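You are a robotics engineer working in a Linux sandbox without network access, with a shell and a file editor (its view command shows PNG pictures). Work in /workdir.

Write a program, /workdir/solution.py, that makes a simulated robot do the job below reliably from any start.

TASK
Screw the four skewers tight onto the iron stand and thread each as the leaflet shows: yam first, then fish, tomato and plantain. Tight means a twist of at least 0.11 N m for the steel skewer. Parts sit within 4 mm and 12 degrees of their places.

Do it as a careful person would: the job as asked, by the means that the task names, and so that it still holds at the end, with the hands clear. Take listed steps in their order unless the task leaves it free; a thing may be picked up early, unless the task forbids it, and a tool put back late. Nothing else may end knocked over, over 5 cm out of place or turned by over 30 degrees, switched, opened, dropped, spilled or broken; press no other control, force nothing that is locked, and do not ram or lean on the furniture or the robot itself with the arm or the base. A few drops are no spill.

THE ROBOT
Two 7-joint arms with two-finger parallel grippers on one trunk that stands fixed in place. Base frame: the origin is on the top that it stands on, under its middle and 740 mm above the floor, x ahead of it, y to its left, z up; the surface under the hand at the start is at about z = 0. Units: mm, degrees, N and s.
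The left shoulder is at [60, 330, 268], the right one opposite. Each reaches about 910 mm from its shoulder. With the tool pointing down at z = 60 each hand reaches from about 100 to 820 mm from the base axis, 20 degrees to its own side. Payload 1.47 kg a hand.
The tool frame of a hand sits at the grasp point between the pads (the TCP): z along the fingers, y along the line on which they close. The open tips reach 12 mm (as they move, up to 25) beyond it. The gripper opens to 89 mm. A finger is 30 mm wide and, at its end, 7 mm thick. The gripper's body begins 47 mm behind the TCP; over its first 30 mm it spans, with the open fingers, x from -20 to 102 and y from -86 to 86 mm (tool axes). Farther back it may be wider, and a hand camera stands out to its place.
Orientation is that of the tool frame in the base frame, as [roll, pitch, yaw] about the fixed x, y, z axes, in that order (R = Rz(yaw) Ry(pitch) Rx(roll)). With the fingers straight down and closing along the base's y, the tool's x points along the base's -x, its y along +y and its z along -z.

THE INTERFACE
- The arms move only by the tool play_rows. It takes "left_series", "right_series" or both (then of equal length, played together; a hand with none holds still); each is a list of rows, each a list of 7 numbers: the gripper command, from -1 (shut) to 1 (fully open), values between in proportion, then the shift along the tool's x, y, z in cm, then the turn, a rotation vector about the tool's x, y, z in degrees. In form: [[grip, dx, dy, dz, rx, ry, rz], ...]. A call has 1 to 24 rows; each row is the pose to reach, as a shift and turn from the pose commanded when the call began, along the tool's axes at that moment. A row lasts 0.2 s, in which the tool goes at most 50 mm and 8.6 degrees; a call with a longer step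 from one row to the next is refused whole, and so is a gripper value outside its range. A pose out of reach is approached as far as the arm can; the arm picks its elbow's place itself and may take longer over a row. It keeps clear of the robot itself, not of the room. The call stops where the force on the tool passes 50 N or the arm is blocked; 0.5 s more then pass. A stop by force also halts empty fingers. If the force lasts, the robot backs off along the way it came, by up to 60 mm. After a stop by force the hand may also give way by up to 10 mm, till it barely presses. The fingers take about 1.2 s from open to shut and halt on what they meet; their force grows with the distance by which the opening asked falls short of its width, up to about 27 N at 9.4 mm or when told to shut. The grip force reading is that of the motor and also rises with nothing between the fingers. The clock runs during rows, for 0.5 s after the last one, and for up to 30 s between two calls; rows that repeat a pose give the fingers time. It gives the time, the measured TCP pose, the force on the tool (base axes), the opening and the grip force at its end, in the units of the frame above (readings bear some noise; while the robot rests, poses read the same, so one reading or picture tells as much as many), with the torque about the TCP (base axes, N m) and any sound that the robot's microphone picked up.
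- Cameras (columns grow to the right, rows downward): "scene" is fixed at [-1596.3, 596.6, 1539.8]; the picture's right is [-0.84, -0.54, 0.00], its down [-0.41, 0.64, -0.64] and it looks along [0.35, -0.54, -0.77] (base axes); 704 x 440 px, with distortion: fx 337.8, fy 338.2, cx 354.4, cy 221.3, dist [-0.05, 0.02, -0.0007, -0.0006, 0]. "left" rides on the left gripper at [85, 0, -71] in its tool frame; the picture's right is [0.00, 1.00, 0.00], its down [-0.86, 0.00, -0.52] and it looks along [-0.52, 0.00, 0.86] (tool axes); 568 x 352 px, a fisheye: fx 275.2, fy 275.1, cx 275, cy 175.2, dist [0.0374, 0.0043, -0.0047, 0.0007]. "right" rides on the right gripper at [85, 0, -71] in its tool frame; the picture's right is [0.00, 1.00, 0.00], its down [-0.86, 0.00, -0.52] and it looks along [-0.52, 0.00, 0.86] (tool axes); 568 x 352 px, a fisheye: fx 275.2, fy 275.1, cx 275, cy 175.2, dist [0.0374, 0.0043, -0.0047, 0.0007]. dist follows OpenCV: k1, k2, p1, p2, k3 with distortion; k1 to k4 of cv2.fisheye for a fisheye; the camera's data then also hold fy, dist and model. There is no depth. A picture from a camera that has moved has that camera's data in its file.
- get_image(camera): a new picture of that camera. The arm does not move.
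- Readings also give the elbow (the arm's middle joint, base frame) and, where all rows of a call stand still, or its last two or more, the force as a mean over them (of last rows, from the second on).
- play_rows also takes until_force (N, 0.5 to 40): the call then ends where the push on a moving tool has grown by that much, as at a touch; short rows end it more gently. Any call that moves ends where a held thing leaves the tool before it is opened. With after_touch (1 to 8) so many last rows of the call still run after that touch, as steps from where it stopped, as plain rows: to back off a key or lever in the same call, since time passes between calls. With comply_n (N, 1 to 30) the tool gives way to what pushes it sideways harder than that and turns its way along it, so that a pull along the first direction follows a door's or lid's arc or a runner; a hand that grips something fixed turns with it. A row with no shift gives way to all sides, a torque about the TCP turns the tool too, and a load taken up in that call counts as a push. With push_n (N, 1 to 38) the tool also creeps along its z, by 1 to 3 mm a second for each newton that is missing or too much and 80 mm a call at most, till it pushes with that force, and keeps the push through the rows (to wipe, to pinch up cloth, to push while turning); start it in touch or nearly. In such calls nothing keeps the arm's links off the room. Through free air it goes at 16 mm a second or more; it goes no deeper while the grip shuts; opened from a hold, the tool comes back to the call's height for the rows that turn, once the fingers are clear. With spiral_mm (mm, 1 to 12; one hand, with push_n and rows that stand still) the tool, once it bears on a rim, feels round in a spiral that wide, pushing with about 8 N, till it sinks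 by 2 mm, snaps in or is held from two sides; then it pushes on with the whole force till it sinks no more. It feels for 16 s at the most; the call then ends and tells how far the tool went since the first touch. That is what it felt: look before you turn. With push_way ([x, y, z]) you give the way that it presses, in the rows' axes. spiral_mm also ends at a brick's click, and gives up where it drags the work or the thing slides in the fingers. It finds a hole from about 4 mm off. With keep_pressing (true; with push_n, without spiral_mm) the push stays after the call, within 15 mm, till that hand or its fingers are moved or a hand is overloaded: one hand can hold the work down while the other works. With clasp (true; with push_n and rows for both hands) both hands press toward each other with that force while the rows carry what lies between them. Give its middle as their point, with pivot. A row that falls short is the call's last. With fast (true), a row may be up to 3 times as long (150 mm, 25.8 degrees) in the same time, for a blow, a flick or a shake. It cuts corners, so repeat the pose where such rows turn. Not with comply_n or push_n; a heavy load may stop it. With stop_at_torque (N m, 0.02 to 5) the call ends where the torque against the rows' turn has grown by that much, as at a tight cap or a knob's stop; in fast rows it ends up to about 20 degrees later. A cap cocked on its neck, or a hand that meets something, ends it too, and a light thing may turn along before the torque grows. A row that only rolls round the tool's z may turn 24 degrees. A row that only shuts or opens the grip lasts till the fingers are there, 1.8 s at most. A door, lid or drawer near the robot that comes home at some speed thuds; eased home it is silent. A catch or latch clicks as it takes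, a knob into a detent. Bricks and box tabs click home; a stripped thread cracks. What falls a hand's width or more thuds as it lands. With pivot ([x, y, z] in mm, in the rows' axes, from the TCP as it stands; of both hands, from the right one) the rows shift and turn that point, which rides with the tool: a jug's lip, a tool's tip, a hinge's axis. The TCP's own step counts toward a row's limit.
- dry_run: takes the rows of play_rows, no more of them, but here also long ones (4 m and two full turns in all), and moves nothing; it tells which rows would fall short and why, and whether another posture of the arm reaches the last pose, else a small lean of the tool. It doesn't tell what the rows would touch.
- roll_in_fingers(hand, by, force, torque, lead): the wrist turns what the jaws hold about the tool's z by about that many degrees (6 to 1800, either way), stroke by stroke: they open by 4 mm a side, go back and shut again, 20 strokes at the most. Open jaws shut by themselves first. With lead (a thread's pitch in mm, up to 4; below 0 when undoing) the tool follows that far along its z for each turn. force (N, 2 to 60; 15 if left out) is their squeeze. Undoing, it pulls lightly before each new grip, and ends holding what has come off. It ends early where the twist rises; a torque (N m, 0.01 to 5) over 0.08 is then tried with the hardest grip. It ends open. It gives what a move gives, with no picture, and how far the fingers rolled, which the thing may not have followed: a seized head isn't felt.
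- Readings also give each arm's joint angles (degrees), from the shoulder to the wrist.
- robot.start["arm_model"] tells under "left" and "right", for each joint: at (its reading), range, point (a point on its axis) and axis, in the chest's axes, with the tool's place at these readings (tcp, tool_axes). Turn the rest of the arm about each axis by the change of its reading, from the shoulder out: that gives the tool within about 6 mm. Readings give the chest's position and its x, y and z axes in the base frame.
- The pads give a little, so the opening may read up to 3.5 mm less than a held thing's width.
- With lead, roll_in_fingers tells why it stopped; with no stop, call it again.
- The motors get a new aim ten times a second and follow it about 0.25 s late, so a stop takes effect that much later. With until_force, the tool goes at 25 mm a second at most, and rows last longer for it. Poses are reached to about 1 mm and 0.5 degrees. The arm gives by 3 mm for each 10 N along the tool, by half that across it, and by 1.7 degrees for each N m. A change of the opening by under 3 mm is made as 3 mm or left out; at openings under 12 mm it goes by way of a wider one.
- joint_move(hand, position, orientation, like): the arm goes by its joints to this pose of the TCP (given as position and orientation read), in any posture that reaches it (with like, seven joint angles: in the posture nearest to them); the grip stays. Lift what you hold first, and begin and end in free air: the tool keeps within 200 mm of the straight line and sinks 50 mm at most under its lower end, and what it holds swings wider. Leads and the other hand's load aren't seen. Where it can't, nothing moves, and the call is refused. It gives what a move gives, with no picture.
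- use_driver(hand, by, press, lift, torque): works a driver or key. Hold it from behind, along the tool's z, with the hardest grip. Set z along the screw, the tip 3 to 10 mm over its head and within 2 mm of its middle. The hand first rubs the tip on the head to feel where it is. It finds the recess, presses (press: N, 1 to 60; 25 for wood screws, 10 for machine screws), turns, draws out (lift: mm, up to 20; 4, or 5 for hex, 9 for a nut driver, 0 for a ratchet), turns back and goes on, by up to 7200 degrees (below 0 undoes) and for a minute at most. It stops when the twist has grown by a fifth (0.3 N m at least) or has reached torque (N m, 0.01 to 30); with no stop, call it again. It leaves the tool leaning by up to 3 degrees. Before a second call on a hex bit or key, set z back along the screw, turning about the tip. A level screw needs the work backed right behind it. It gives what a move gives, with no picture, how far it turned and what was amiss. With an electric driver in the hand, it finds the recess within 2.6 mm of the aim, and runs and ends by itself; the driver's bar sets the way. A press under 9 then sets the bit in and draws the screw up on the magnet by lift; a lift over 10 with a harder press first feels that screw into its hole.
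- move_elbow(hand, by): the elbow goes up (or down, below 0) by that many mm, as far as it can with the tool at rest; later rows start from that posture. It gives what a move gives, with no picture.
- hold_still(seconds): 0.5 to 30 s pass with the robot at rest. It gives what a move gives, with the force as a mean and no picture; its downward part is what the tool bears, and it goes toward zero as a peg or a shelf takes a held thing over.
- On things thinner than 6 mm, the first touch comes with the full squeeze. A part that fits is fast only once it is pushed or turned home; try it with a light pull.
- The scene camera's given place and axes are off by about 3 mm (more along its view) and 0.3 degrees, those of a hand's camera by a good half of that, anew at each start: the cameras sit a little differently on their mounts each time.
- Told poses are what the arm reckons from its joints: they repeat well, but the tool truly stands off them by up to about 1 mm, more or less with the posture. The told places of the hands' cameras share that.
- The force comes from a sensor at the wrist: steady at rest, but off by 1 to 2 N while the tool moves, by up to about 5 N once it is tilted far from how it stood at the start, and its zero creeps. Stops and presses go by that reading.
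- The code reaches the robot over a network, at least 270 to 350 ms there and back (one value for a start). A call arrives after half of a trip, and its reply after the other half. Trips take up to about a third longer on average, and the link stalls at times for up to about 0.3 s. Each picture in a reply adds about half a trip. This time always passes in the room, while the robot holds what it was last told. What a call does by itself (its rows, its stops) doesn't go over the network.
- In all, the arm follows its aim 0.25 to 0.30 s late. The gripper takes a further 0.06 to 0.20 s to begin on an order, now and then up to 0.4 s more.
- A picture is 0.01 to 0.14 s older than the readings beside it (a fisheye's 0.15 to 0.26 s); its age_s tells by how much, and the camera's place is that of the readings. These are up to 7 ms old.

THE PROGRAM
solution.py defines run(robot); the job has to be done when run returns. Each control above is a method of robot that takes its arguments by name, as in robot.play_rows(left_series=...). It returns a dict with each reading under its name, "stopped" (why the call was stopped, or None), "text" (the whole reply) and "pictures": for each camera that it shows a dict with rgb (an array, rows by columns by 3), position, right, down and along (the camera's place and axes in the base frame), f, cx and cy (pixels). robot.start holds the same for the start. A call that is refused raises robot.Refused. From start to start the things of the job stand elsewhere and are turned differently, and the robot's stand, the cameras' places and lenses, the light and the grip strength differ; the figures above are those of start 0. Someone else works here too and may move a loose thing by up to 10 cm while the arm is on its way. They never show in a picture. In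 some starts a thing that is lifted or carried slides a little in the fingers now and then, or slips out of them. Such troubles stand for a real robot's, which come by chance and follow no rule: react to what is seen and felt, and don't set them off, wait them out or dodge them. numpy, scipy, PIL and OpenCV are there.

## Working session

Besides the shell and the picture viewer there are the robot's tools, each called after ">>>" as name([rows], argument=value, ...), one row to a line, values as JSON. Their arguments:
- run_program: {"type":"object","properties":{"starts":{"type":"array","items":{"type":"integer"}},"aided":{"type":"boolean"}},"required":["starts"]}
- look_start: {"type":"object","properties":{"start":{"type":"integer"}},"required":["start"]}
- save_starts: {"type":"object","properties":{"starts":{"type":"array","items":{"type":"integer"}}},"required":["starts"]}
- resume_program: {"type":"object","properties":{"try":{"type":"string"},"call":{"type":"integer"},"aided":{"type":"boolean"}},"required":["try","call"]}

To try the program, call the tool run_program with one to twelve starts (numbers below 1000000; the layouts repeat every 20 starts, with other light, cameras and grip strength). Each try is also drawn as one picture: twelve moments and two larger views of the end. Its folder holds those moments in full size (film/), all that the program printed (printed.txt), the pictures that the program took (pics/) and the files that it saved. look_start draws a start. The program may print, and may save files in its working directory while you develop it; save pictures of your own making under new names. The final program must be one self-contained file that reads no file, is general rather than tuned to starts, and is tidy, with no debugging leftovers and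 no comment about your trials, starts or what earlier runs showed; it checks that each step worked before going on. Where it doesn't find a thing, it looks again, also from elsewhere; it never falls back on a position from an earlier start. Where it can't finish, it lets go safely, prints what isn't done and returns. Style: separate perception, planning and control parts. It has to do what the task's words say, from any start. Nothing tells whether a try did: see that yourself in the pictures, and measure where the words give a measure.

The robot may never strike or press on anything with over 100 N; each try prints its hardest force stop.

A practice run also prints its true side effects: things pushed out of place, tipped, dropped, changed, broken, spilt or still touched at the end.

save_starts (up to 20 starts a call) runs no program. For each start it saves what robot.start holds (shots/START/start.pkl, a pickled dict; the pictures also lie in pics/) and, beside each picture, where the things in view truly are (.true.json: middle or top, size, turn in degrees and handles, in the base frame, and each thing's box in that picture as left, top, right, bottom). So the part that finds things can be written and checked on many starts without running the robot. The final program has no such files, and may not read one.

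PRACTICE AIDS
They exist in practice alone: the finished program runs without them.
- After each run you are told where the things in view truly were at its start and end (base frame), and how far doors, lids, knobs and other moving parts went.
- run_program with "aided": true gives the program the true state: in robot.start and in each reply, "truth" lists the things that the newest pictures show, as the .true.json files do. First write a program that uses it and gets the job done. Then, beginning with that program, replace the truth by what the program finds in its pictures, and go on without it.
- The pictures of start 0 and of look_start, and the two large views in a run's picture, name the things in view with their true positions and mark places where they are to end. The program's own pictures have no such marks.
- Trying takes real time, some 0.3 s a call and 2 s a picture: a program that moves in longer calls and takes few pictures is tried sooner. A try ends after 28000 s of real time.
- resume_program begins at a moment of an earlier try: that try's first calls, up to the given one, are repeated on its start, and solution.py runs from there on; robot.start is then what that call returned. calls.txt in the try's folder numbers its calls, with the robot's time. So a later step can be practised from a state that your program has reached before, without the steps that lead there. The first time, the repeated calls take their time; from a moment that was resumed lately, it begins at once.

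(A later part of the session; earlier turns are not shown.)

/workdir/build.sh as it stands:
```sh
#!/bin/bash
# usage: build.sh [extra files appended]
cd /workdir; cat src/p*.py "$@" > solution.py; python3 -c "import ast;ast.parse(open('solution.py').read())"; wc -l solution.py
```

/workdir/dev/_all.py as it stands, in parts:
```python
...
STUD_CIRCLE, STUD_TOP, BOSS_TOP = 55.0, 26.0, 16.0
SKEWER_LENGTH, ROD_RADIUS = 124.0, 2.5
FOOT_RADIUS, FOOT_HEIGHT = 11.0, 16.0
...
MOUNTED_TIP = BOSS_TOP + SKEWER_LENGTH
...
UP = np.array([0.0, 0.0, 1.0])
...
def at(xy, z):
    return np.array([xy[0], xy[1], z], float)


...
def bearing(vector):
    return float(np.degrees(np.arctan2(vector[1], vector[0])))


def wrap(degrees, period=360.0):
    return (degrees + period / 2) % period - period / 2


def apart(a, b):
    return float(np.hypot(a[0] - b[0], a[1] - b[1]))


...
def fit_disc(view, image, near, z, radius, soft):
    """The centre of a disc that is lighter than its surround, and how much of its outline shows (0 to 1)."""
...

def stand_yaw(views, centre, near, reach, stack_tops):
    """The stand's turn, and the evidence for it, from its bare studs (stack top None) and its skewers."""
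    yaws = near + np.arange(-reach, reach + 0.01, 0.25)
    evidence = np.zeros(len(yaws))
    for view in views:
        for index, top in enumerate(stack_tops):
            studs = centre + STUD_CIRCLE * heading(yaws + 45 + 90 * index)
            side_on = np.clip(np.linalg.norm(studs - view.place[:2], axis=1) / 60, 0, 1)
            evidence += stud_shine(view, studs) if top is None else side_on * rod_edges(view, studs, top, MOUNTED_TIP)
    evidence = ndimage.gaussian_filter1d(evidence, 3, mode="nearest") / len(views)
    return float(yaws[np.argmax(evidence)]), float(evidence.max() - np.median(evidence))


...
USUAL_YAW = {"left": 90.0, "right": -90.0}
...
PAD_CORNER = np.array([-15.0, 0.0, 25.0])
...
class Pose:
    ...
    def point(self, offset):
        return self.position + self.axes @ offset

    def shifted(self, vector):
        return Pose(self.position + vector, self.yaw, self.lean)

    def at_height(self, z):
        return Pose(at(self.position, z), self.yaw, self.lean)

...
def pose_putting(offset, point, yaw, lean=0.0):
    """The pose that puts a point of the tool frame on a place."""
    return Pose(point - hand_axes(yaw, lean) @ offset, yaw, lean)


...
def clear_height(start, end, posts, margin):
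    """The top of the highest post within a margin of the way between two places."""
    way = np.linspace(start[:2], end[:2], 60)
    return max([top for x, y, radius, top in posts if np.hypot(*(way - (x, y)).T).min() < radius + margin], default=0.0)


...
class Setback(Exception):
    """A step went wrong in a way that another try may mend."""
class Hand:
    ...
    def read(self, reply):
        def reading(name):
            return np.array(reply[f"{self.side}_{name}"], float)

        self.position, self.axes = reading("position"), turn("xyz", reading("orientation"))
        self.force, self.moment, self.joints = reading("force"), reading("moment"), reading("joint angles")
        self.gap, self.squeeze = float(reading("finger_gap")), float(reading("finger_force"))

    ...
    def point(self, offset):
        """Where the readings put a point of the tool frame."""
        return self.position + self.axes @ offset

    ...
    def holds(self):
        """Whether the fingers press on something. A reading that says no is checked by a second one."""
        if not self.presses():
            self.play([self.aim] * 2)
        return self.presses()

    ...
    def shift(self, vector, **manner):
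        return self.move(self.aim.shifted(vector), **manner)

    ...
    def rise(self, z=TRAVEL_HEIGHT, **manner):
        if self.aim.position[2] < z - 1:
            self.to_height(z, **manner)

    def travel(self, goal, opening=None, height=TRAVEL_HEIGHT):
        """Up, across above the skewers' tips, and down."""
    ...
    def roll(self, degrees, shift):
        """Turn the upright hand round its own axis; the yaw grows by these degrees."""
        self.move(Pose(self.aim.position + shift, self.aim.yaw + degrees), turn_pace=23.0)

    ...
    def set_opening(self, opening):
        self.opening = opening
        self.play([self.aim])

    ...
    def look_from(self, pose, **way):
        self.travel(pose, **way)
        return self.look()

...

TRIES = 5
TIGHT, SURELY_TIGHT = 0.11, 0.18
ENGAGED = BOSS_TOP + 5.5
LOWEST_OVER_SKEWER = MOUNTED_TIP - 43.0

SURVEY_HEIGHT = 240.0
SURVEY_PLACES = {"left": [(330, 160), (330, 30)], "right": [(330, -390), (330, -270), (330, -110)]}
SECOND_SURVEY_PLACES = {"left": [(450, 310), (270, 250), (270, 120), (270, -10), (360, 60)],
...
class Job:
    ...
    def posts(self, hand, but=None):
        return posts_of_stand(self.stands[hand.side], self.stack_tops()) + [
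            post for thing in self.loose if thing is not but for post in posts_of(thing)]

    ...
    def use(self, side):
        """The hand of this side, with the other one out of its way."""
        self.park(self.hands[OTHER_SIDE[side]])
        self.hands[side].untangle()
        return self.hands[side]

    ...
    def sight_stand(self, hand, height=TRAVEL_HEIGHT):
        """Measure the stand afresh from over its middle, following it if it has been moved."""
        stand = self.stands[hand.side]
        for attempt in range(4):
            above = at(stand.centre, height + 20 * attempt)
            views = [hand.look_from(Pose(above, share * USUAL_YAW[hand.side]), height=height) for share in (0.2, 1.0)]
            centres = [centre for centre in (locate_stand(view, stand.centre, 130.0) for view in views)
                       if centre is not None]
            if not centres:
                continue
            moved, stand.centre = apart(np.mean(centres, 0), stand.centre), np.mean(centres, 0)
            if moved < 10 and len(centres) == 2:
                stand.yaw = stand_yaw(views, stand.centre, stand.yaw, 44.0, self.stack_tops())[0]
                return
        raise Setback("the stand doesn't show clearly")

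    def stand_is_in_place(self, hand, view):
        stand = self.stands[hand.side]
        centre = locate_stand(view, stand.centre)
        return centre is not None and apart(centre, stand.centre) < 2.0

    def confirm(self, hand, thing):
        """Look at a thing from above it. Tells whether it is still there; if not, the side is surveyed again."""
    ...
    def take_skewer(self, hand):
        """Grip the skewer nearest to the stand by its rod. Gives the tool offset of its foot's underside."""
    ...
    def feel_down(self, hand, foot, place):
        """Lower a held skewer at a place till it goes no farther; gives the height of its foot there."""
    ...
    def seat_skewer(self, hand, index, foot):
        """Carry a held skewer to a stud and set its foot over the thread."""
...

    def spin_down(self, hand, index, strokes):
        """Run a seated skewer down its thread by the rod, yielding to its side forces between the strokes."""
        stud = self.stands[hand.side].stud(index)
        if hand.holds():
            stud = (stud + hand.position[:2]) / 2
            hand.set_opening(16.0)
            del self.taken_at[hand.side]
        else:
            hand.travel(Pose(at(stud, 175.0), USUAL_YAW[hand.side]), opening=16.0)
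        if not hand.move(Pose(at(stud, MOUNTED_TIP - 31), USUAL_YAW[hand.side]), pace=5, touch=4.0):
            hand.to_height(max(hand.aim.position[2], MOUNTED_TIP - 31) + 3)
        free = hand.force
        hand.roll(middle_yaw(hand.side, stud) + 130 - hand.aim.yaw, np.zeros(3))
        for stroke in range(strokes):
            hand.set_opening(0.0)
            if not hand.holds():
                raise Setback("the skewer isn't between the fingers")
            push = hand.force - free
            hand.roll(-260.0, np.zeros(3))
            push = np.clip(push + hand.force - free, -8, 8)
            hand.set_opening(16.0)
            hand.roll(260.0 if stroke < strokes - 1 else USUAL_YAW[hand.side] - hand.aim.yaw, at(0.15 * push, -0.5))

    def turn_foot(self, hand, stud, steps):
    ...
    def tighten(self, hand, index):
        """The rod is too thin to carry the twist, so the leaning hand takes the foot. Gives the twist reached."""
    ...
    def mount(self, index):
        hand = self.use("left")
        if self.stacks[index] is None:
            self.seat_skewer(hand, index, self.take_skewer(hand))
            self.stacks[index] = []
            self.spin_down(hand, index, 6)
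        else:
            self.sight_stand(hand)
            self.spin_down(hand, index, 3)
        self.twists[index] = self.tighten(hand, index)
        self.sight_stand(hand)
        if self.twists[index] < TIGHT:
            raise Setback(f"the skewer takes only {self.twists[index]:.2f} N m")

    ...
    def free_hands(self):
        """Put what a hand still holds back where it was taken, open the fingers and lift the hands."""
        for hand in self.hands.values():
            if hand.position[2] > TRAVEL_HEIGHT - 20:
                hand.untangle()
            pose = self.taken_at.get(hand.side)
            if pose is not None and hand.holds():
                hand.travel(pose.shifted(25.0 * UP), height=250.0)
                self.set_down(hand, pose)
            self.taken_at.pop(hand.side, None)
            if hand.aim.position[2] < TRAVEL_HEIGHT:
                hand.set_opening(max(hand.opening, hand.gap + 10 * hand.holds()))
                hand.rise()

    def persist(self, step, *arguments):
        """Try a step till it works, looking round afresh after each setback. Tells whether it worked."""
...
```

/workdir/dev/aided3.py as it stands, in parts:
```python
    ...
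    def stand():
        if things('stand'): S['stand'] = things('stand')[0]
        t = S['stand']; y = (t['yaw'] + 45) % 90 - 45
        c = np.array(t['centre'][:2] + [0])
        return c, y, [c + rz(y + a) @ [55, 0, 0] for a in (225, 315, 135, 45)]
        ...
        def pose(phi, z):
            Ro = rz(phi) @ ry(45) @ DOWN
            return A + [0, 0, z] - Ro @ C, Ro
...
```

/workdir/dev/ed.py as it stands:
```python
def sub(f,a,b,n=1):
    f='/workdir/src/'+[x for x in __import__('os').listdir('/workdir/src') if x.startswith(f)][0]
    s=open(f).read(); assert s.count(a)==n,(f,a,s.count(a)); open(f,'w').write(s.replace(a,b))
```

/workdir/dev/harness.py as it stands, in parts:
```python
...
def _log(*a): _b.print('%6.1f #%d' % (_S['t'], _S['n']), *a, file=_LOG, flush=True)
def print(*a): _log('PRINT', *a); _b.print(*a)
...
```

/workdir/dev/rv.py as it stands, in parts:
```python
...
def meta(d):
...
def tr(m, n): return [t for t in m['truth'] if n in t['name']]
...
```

```bash
cd /workdir/dev && cat > /tmp/e.py <<'EOF'
from ed import sub
sub('p2','''def stand_yaw(views''','''def bears_skewer(views, stand, index):
    """Whether a skewer's foot shows on a stud, though the stand may have turned a little."""
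    def shows(turned):
        stud = replace(stand, yaw=stand.yaw + turned).stud(index)
        return np.mean([fit_disc(view, view.red, stud, BOSS_TOP + FOOT_HEIGHT + 1.5, FOOT_RADIUS, 0.25)[1]
                        for view in views])

    return max(shows(turned) for turned in (-5.0, 0.0, 5.0)) > 0.78


def stand_yaw(views''')
sub('p6','''            if moved < 10 and len(centres) == 2:
                stand.yaw =''','''            if moved < 10 and len(centres) == 2:
                for index in range(4):
                    if self.twists[index] < TIGHT and not self.stacks[index]:
                        self.stacks[index] = [] if bears_skewer(views, stand, index) else None
                stand.yaw =''')
sub('p6','''"""Measure the stand afresh from over its middle, following it if it has been moved."""''',
 '''"""Measure the stand afresh from over its middle, following it if it has moved, and see which studs are bare."""''')
sub('p6','''        stand = self.stands[hand.side]
        height = max(175.0, clear_height(hand.position, stand.stud(index), self.posts(hand), 20.0) + foot[2] + 20)
        view = hand.look_from(pose_putting(foot, at(stand.stud(index), 70.0), USUAL_YAW[hand.side]), height=height)
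        if not hand.holds():
            raise Setback("the skewer slipped out of the fingers")
        if not self.stand_is_in_place(hand, view):
            self.sight_stand(hand, 250.0)
            hand.travel(pose_putting(foot, at(stand.stud(index), 70.0), USUAL_YAW[hand.side]), height=250.0)
        stud = stand.stud(index)
        if self.feel_down(hand, foot, stud) < ENGAGED:
            return
        # Well off the stud's middle the foot rests on its top, which shows how far the rod has slid in the fingers.
        foot = foot + [0, 0, np.clip(self.feel_down(hand, foot, stud + (6.0, 0.0)) - STUD_TOP, 0, 25)]
''','''        stand = self.stands[hand.side]

        def over_stud():
            return pose_putting(foot, at(stand.stud(index), 0.0), USUAL_YAW[hand.side]).at_height(STUD_TOP + DANGLE)

        in_the_way = clear_height(hand.position, stand.stud(index), self.posts(hand), 20.0)
        view = hand.look_from(over_stud(), height=max(in_the_way, STUD_TOP) + DANGLE)
        if not hand.holds():
            raise Setback("the skewer slipped out of the fingers")
        if not self.stand_is_in_place(hand, view):
            self.sight_stand(hand, MOUNTED_TIP + DANGLE)
            hand.travel(over_stud(), height=MOUNTED_TIP + DANGLE)
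        stud = stand.stud(index)
        lowest = self.feel_down(hand, foot, stud)
        if lowest < ENGAGED:
            return
        # Well off the stud's middle the foot rests on its top, which shows how far the rod has slid in the fingers.
        foot = foot + [0, 0, lowest - ENGAGED]
        foot = foot + [0, 0, self.feel_down(hand, foot, stud + (6.0, 0.0)) - STUD_TOP]
''')
sub('p6','''LOWEST_OVER_SKEWER = MOUNTED_TIP - 43.0
''','''LOWEST_OVER_SKEWER = MOUNTED_TIP - 43.0
# The room under the hand for a carried skewer, even one that has slid down to the ends of the pads.
DANGLE = SKEWER_LENGTH + PAD_CORNER[2] + 6
''')
sub('p6','''        hand = self.use("left")
        if self.stacks[index] is None:
            self.seat_skewer(hand, index, self.take_skewer(hand))
            self.stacks[index] = []
            self.spin_down(hand, index, 6)
        else:
            self.sight_stand(hand)
            self.spin_down(hand, index, 3)
        self.twists[index] = self.tighten(hand, index)
        self.sight_stand(hand)
''','''        hand = self.use("left")
        self.sight_stand(hand)
        if self.stacks[index] is None:
            self.seat_skewer(hand, index, self.take_skewer(hand))
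            self.stacks[index] = []
        self.spin_down(hand, index)
        self.twists[index] = self.tighten(hand, index)
''')
sub('p6','def spin_down(self, hand, index, strokes):','def spin_down(self, hand, index):')
sub('p6','for stroke in range(strokes):','for stroke in range(SPIN_STROKES):')
sub('p6','''            hand.roll(260.0 if stroke < strokes - 1 else USUAL_YAW[hand.side] - hand.aim.yaw, at(0.15 * push, -0.5))
''','''            back = 260.0 if stroke < SPIN_STROKES - 1 else USUAL_YAW[hand.side] - hand.aim.yaw
            hand.roll(back, at(0.15 * push, -0.5))
''')
sub('p6','''TRIES = 5
''','''TRIES, SPIN_STROKES = 5, 6
''')
sub('p6','''hand.travel(pose.shifted(25.0 * UP), height=250.0)
''','''hand.travel(pose.shifted(60.0 * UP), height=MOUNTED_TIP + DANGLE)
''')
EOF
PYTHONPATH=. python3 /tmp/e.py; cd ..; cat > dev/x7.py <<'EOF'


# ---------------- practice only: can a seated skewer be lifted off again? ----------------
def _run(robot):
    job = Job(robot); job.persist(job.first_look)
    hand = job.use("left")
    got = []
    def seat():
        got[:] = [job.take_skewer(hand)]
        job.seat_skewer(hand, 2, got[0])
    job.persist(seat); foot = got[0]
    stud = job.stands['left'].stud(2)
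    for push in (0, 1.5, 4):
        if push: hand.shift(-push * UP, pace=2, settle=True)
        _log('seated', hand.point(foot), hand.force)
        for k in range(6):
            hand.shift(2.5 * UP, pace=2, settle=True); _log('  up', hand.point(foot), hand.force, hand.gap)
        job.feel_down(hand, foot, stud)
    hand.set_opening(16.0); hand.rise(); job.sight_stand(hand); _log(job.stacks)
EOF
./build.sh dev/harness.py dev/x7.py
```

```text
1718 solution.py
```

>>> run_program(starts=[504], aided=true)

```text
start 504: the program ran to its end; ended at 149 s after 81 calls; force stops 0; side effects: none; picture: runs/038_start504/film.png
truly, at the start (base frame, mm): iron skewer stand middle [306.0, -184.0, 13.0], turned -97.0 degrees; yam chunk middle [259.0, 152.0, 15.0], turned -90.0 degrees; fish chunk middle [248.0, -362.0, 15.0], turned -90.0 degrees; cherry tomato middle [248.0, -428.0, 17.0], turned -90.0 degrees; plantain chunk middle [323.0, 152.0, 14.0], turned -90.0 degrees; yam chunk middle [259.0, 94.0, 15.0], turned -90.0 degrees; fish chunk middle [306.0, -362.0, 15.0], turned -90.0 degrees; cherry tomato middle [306.0, -428.0, 17.0], turned -90.0 degrees; plantain chunk middle [337.0, 97.0, 14.0], turned -18.0 degrees; yam chunk middle [259.0, 36.0, 15.0], turned -90.0 degrees; fish chunk middle [364.0, -362.0, 15.0], turned -90.0 degrees; cherry tomato middle [364.0, -428.0, 17.0], turned -90.0 degrees; plantain chunk middle [323.0, 36.0, 14.0], turned -90.0 degrees; yam chunk middle [259.0, -22.0, 15.0], turned -90.0 degrees; fish chunk middle [422.0, -362.0, 15.0], turned -90.0 degrees; cherry tomato middle [422.0, -428.0, 17.0], turned -90.0 degrees
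truly, at the end (base frame, mm): iron skewer stand middle [306.0, -184.0, 13.0], turned -97.0 degrees; yam chunk middle [259.0, 152.0, 15.0], turned -90.0 degrees; fish chunk middle [248.0, -362.0, 15.0], turned -90.0 degrees; cherry tomato middle [248.0, -428.0, 17.0], turned -90.0 degrees; plantain chunk middle [323.0, 152.0, 14.0], turned -90.0 degrees; yam chunk middle [259.0, 94.0, 15.0], turned -90.0 degrees; fish chunk middle [306.0, -362.0, 15.0], turned -90.0 degrees; cherry tomato middle [306.0, -428.0, 17.0], turned -90.0 degrees; plantain chunk middle [337.0, 97.0, 14.0], turned -18.0 degrees; yam chunk middle [259.0, 36.0, 15.0], turned -90.0 degrees; fish chunk middle [364.0, -362.0, 15.0], turned -90.0 degrees; cherry tomato middle [364.0, -428.0, 17.0], turned -90.0 degrees; plantain chunk middle [323.0, 36.0, 14.0], turned -90.0 degrees; yam chunk middle [259.0, -22.0, 15.0], turned -90.0 degrees; fish chunk middle [422.0, -362.0, 15.0], turned -90.0 degrees; cherry tomato middle [422.0, -428.0, 17.0], turned -90.0 degrees
```

```bash
cd /workdir && r=$(ls -d runs/*_start504 | tail -1); sed -n '/grip_rod/,$p' $r/log.txt | cut -c1-150
```

```text
  74.1 #40 grip_rod (left, sk@[388.  -22.1] q0.98) -> [-0.3  0.  90.8] pos [387.8 -22.4  94.8] F [-0.4 -0.3 -0.2] gap 4.8 sq 21.0 q [ 55  13  -8 125  
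  78.8 #43 stand_is_in_place (left, view) -> True 
  85.9 #45 feel_down (left, [-0.3  0.  90.8], [ 262.8 -218.2]) -> 19.10 pos [ 262.6 -218.7  109.9] F [ 0.  -0.3 -0.3] gap 4.8 sq 21.4 q [ 69  29   1  
  85.9 #45 seated [ 262.8 -218.4   19.1] [ 0.  -0.3 -0.3]
  87.7 #46   up [ 262.6 -218.2   22.1] [-0.1 -0.3 -1. ] 4.8
  89.3 #47   up [ 262.8 -218.1   24.4] [-0.2 -0.3 -0.8] 4.8
  91.0 #48   up [ 262.7 -218.3   26.8] [ 0.  -0.5 -0.9] 4.8
  92.6 #49   up [ 262.7 -218.    29.6] [-0.1  0.  -0.9] 4.8
  94.3 #50   up [ 262.6 -218.    31.3] [ 0.1 -0.3 -1. ] 4.8
  96.0 #51   up [ 262.7 -218.2   33.9] [ 0.2 -0.3 -0.9] 4.8
 101.4 #54 feel_down (left, [-0.3  0.  90.8], [ 262.8 -218.2]) -> 19.40 pos [ 262.3 -218.4  110.2] F [ 0.2 -0.2 -0.7] gap 4.8 sq 21.3 q [ 69  29   1  
 102.8 #55 seated [ 262.5 -218.1   19.3] [0.1 0.4 2.2]
 104.5 #56   up [ 262.5 -218.1   19.4] [ 0.6 -1.  -2.3] 4.8
 106.2 #57   up [ 262.5 -218.4   23.4] [ 0.1 -0.1 -0.9] 4.8
 107.9 #58   up [ 262.5 -218.    25. ] [ 0.3 -0.2 -0.8] 4.8
 109.6 #59   up [ 262.6 -218.    27.6] [ 0.2 -0.2 -0.9] 4.8
 111.3 #60   up [ 263.1 -218.9   30.1] [ 0.2  0.  -1. ] 4.8
 113.0 #61   up [ 263.1 -218.5   33. ] [ 0.1 -0.4 -0.8] 4.8
 120.0 #65 feel_down (left, [-0.3  0.  90.8], [ 262.8 -218.2]) -> 19.30 pos [ 262.4 -218.5  110.1] F [-0.2 -0.1 -0.1] gap 4.8 sq 21.6 q [ 68  29   2  
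 121.9 #66 seated [ 262.7 -218.2   19.3] [-1.1  2.8  5. ]
 123.6 #67   up [ 262.7 -218.2   19.3] [-0.4  1.   2.4] 4.8
 125.3 #68   up [ 262.6 -218.1   19.3] [ 0.2 -0.7 -2.4] 4.8
 126.9 #69   up [ 262.6 -218.1   23.3] [ 0.  -0.1 -0.9] 4.8
 128.6 #70   up [ 262.6 -218.1   25.9] [-0.1 -0.2 -0.7] 4.8
 130.3 #71   up [ 262.5 -218.1   27.5] [-0.1  0.  -0.8] 4.8
 132.0 #72   up [ 262.5 -218.4   30. ] [-0.1 -0.4 -0.8] 4.8
 138.0 #75 feel_down (left, [-0.3  0.  90.8], [ 262.8 -218.2]) -> 19.30 pos [ 262.6 -218.7  110.1] F [-0.4 -0.3 -0.5] gap 4.8 sq 21.7 q [ 68  29   2  
 148.1 #81 sight_stand (left) -> None [ 306.1 -184.5] -7.00 err [ 0.1 -0.5] 0.0
 148.1 #81 [None, None, [], None]
 148.1 #81 END cpu 3
```

```bash
cd /workdir/dev && cat > t28.py <<'EOF'
from rv import *
import re
rows=[]
for d in sorted(glob.glob('/workdir/runs/021_*')+glob.glob('/workdir/runs/025_*')+glob.glob('/workdir/runs/032_*')+glob.glob('/workdir/runs/036_*')):
    log=open(d+'/log.txt').read(); last=0
    L=log.split('\n')
    for i,l in enumerate(L):
        m=re.search(r'#(\d+) lower_over_tip \((\w+), \[(.*?)\], (\S+)\) -> (\w+) pos \[(.*?)\]',l)
        if m:
            prev=int(re.search(r'#(\d+)',L[i-1]).group(1))
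            z=float(m.group(6).split()[2]); rel=float(m.group(4))
            rows.append((d[-12:],int(m.group(1)),m.group(5),round(z-rel,1),int(m.group(1))-prev))
print(len(rows)); print([r for r in rows if (r[2]=='False' or r[3]>2) and '507' not in r[0]])
import collections; print(sorted(collections.Counter(r[4] for r in rows).items()))
EOF
python3 t28.py; cat > t29.py <<'EOF'
from rv import *
import collections
R=collections.defaultdict(list)
for d in sorted(sum((glob.glob('/workdir/runs/'+p) for p in sys.argv[1:]),[])):
    M=meta(d); hist=collections.defaultdict(list)
    for m in M:
        st=tr(m,'stand')
        if not st: continue
        st=st[0]
        for t in m['truth']:
            if t['name'][:4] in('yam ','fish') and apart(t['centre'],st['centre'])<70 and t['centre'][2]>35:
                k=int(((bearing(np.array(t['centre'][:2])-st['centre'][:2])-st['yaw'])%360)//90)
                hist[t['name'][:4],k].append((t['centre'][2]>120,m['tag'],round(wrap(t['yaw']-st['yaw'],90)),round(wrap(bearing(m['R'][:2,1])-st['yaw'],90))))
    for key,h in hist.items():
        held=[x for x in h if x[0] and x[1]=='carry_to_skewer']; on=[x for x in h if not x[0]]
        if held and on:
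            R[key[0]].append((held[0][3],held[0][2],on[0][2],on[-1][2]))
            if abs(on[-1][2])>=8: print(d[-3:],key,'hand',held[0][3],'held',held[0][2],'on',[x[2] for i,x in enumerate(on) if i==0 or x[2]!=on[i-1][2]])
for k,v in R.items():
    a=np.array(v,float); print(k,len(a),'hand',a[:,0].std(),'held',a[:,1].mean(),a[:,1].std(),'drop',(a[:,2]-a[:,1]).mean(),(a[:,2]-a[:,1]).std(),'later',(a[:,3]-a[:,2]).mean(),(a[:,3]-a[:,2]).std(),'end>12',np.mean(abs(a[:,3])>12))
EOF
python3 t29.py '025_*' '032_*' '036_*'
```

```text
561
[('021_start448', 595, 'True', 44.8, 13), ('021_start450', 655, 'True', 14.7, 15), ('021_start454', 509, 'False', 49.3, 13), ('021_start454', 524, 'False', 53.4, 15), ('021_start454', 539, 'True', 35.2, 15), ('021_start459', 626, 'True', 2.2, 3), ('021_start459', 644, 'True', 2.7, 4), ('021_start459', 661, 'True', 2.7, 3), ('021_start459', 678, 'True', 2.6, 3), ('025_start460', 523, 'True', 31.1, 14), ('025_start462', 1010, 'True', 45.0, 13), ('025_start467', 538, 'True', 44.1, 15), ('025_start467', 649, 'False', 24.2, 15), ('036_start501', 703, 'False', 26.9, 16), ('036_start501', 718, 'False', 33.6, 15), ('036_start502', 508, 'True', 31.2, 14), ('036_start503', 670, 'True', 15.0, 13), ('036_start504', 511, 'True', 41.8, 13), ('036_start510', 684, 'True', 5.5, 13)]
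[(2, 197), (3, 185), (4, 59), (5, 44), (6, 20), (7, 7), (8, 7), (9, 6), (10, 5), (11, 3), (12, 3), (13, 7), (14, 4), (15, 10), (16, 3), (17, 1)]
460 ('yam ', 3) hand 1 held -2 on [9]
463 ('yam ', 0) hand 0 held -1 on [9]
465 ('yam ', 2) hand 0 held -3 on [10]
467 ('fish', 2) hand -1 held 1 on [8]
471 ('fish', 0) hand 0 held 0 on [-10]
462 ('yam ', 2) hand 0 held -2 on [9]
500 ('yam ', 2) hand 0 held -3 on [8]
502 ('yam ', 3) hand 0 held -2 on [8]
502 ('yam ', 2) hand 0 held -2 on [9, 8]
502 ('fish', 3) hand 0 held -4 on [16]
503 ('yam ', 3) hand 1 held -1 on [11]
506 ('fish', 3) hand 0 held -2 on [14]
507 ('fish', 0) hand 1 held 2 on [11, 10]
508 ('yam ', 2) hand 0 held -4 on [8]
509 ('yam ', 2) hand -1 held -5 on [8]
yam  90 hand 0.5817173383425966 held -0.7666666666666667 1.6127960537870591 drop 2.811111111111111 4.577467627033884 later 0.05555555555555555 0.5649210586171627 end>12 0.0
fish 90 hand 0.48939367878989426 held 0.14444444444444443 2.253693812936694 drop -0.17777777777777778 4.884391871115306 later 0.07777777777777778 0.5817173383425966 end>12 0.022222222222222223
```

```bash
cd /workdir/dev && grep -n "keep it from spinning" -B3 -A2 solution_021.py solution_ctx4.py | cut -c1-160; python3 t29.py '021_*' | tail -2; cat > t30.py <<'EOF'
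from rv import *
import re,collections
rows=[]
for d in sorted(sum((glob.glob('/workdir/runs/'+p) for p in sys.argv[1:]),[])):
    M=meta(d); L=open(d+'/log.txt').read().split('\n')
    for i,l in enumerate(L):
        m=re.search(r'#(\d+) lower_over_tip \((\w+), \[(.*?)\], (\S+)\) -> True pos \[(.*?)\] F \[(.*?)\] gap (\S+) sq (\S+)',l)
        if not m: continue
        n=int(m.group(1)); after=[x for x in M if x['n']>n and x['tag']=='sits_on_skewer'][:1]; before=[x for x in M if x['n']<n and x['tag']=='carry_to_skewer'][-1:]
        s=re.search(r'shows_on_skewer \((\w+)','\n'.join(L[i:i+4]))
        if not(after and before and s) or s.group(1) not in('yam','fish'): continue
        pos=np.array(m.group(5).split(),float); F=np.array(m.group(6).split(),float)
        a=[t for t in tr(after[0],s.group(1)) if apart(t['centre'],pos)<8]; b=[t for t in tr(before[0],s.group(1)) if t['centre'][2]>120]; st=tr(after[0],'stand')
        if not(a and b and st): continue
        R=before[0]['R']; hy=bearing(R[:2,1]); prev=int(re.search(r'#(\d+)',L[i-1]).group(1))
        off=R.T@(np.array(b[0]['centre'])-before[0]['p']); off2=R.T@(np.array(a[0]['centre'])-pos)
        rows.append((s.group(1)=='fish',wrap(a[0]['yaw']-hy,90),wrap(b[0]['yaw']-hy,90),b[0]['tilt'],n-prev,float(m.group(7)),float(m.group(8)),pos[2],*off,*off2[:2],wrap(b[0]['yaw']-hy,180)))
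a=np.array(rows,float); names='end held tilt calls gap sq z ox oy oz ex ey held180'.split()
for f in(0,1):
    x=a[a[:,0]==f][:,1:]; print('fish' if f else 'yam',len(x))
    for i,nm in enumerate(names[1:],1): print('  %-7s mean %.1f sd %.1f  corr %.2f  corr abs %.2f'%(nm,x[:,i].mean(),x[:,i].std(),np.corrcoef(x[:,0],x[:,i])[0,1],np.corrcoef(abs(x[:,0]),x[:,i])[0,1]))
    print(x[abs(x[:,0])>7.5].round(1))
EOF
python3 t30.py '021_*' '025_*' '032_*' '036_*' 2>&1 | cut -c1-110
```

```text
solution_021.py-1275-            hand.trim(underside, place, 0.7)
solution_021.py-1276-            if self.lower_over_tip(hand, underside, release):
solution_021.py-1277-                if food.square:
solution_021.py:1278:                    hand.set_opening(hand.gap + 3)  # It slides down between the pads, which keep it from spinning.
solution_021.py-1279-                hand.set_opening(food.width + 9)
solution_021.py-1280-                del self.taken_at[hand.side]
yam 90
  held    mean -0.7 sd 1.6  corr -0.74  corr abs -0.69
  tilt    mean 0.0 sd 0.1  corr -0.06  corr abs -0.10
  calls   mean 2.3 sd 0.5  corr 0.12  corr abs 0.20
  gap     mean 30.0 sd 0.3  corr 0.46  corr abs 0.50
  sq      mean 5.2 sd 1.0  corr 0.39  corr abs 0.38
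  z       mean 97.0 sd 0.4  corr -0.01  corr abs 0.01
  ox      mean -0.1 sd 0.7  corr -0.27  corr abs -0.11
  oy      mean -0.0 sd 0.5  corr 0.08  corr abs 0.17
  oz      mean 16.6 sd 1.5  corr -0.14  corr abs -0.17
  ex      mean 0.1 sd 0.8  corr -0.15  corr abs -0.03
  ey      mean -0.0 sd 0.7  corr 0.02  corr abs 0.04
  held180 mean 3.3 sd 84.7  corr 0.64  corr abs 0.58
[[ 8.4 -2.6  0.   3.  30.   5.6 96.8 -1.7 -0.3 16.1 -2.2 -0.1 87.4]
 [ 8.5 -1.5  0.   3.  30.5  4.7 97.4 -0.9  0.  17.  -0.7 -0.2 88.5]
 [ 9.8 -3.2  0.   3.  30.3  6.1 96.7 -0.   0.2 16.3  0.  -0.4 86.8]
 [ 9.  -2.   0.   2.  30.   7.1 97.  -0.7  0.9 16.6 -0.1 -0.2 88. ]
 [ 7.7 -3.3  0.   2.  30.4  7.  97.5 -1.  -0.7 16.5 -0.5 -0.9 86.7]
 [ 7.9 -2.1  0.   2.  30.4  5.6 97.1  0.1 -0.6 16.9  1.4 -0.2 87.9]
 [ 9.1 -1.9  0.   2.  30.   6.2 97.   0.4 -0.2 16.4  0.8  0.  88.1]
 [10.  -2.   0.   3.  30.   5.7 96.8 -0.2  1.3 15.3 -0.2  1.7 88. ]
 [ 8.2 -3.8  0.   2.  30.4  6.1 96.9  1.8  0.4 17.   2.3  1.1 86.2]
 [ 9.1 -3.9  0.   4.  30.4  6.6 96.9 -0.4 -0.6 16.5 -0.3  0.4 86.1]]
fish 90
  held    mean 0.3 sd 2.2  corr -0.40  corr abs -0.05
  tilt    mean 0.1 sd 0.3  corr -0.01  corr abs -0.14
  calls   mean 3.0 sd 1.1  corr 0.06  corr abs 0.09
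  gap     mean 28.6 sd 0.6  corr 0.06  corr abs 0.03
  sq      mean 4.9 sd 1.1  corr 0.01  corr abs 0.04
  z       mean 96.8 sd 0.7  corr 0.03  corr abs -0.08
  ox      mean -0.0 sd 0.7  corr -0.05  corr abs -0.03
  oy      mean 0.1 sd 0.4  corr 0.21  corr abs -0.19
  oz      mean 17.0 sd 1.7  corr 0.06  corr abs -0.11
  ex      mean -0.0 sd 0.8  corr -0.13  corr abs 0.08
  ey      mean 0.0 sd 0.7  corr 0.01  corr abs -0.08
  held180 mean -18.7 sd 84.8  corr 0.32  corr abs -0.02
[[  8.7   1.7   0.    3.   28.4   4.3  96.2   0.4   0.3  16.2  -0.3  -0.1 -88.3]
 [ -9.9   0.1   0.    3.   28.6   4.3  96.7  -0.5  -0.6  17.    0.5  -0.5 -89.9]
 [ 16.1  -3.9   0.    3.   28.8   6.5  97.3  -0.5   0.   17.2  -1.1   0.4  86.1]
 [ 13.7  -2.3   0.    3.   28.9   4.6  95.8   0.2  -0.3  16.9   0.4  -1.2  87.7]
 [ 10.3   1.3   0.    5.   28.5   4.3  97.4  -1.    0.3  16.8   1.2  -0.1 -88.7]]
```

```bash
cd /workdir; ls; cat build.sh; wc -l src/*.py; awk 'length>120' src/*.py
```

```text
build.sh
dev
pics
runs
shots
solution.py
src
start0
#!/bin/bash
# usage: build.sh [extra files appended]
cd /workdir; cat src/p*.py "$@" > solution.py; python3 -c "import ast;ast.parse(open('solution.py').read())"; wc -l solution.py
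   98 src/p0_head.py
  148 src/p1_view.py
  115 src/p2_stand.py
  216 src/p3_parts.py
  222 src/p4_plan.py
  167 src/p5_hand.py
  667 src/p6_job.py
 1633 total
```

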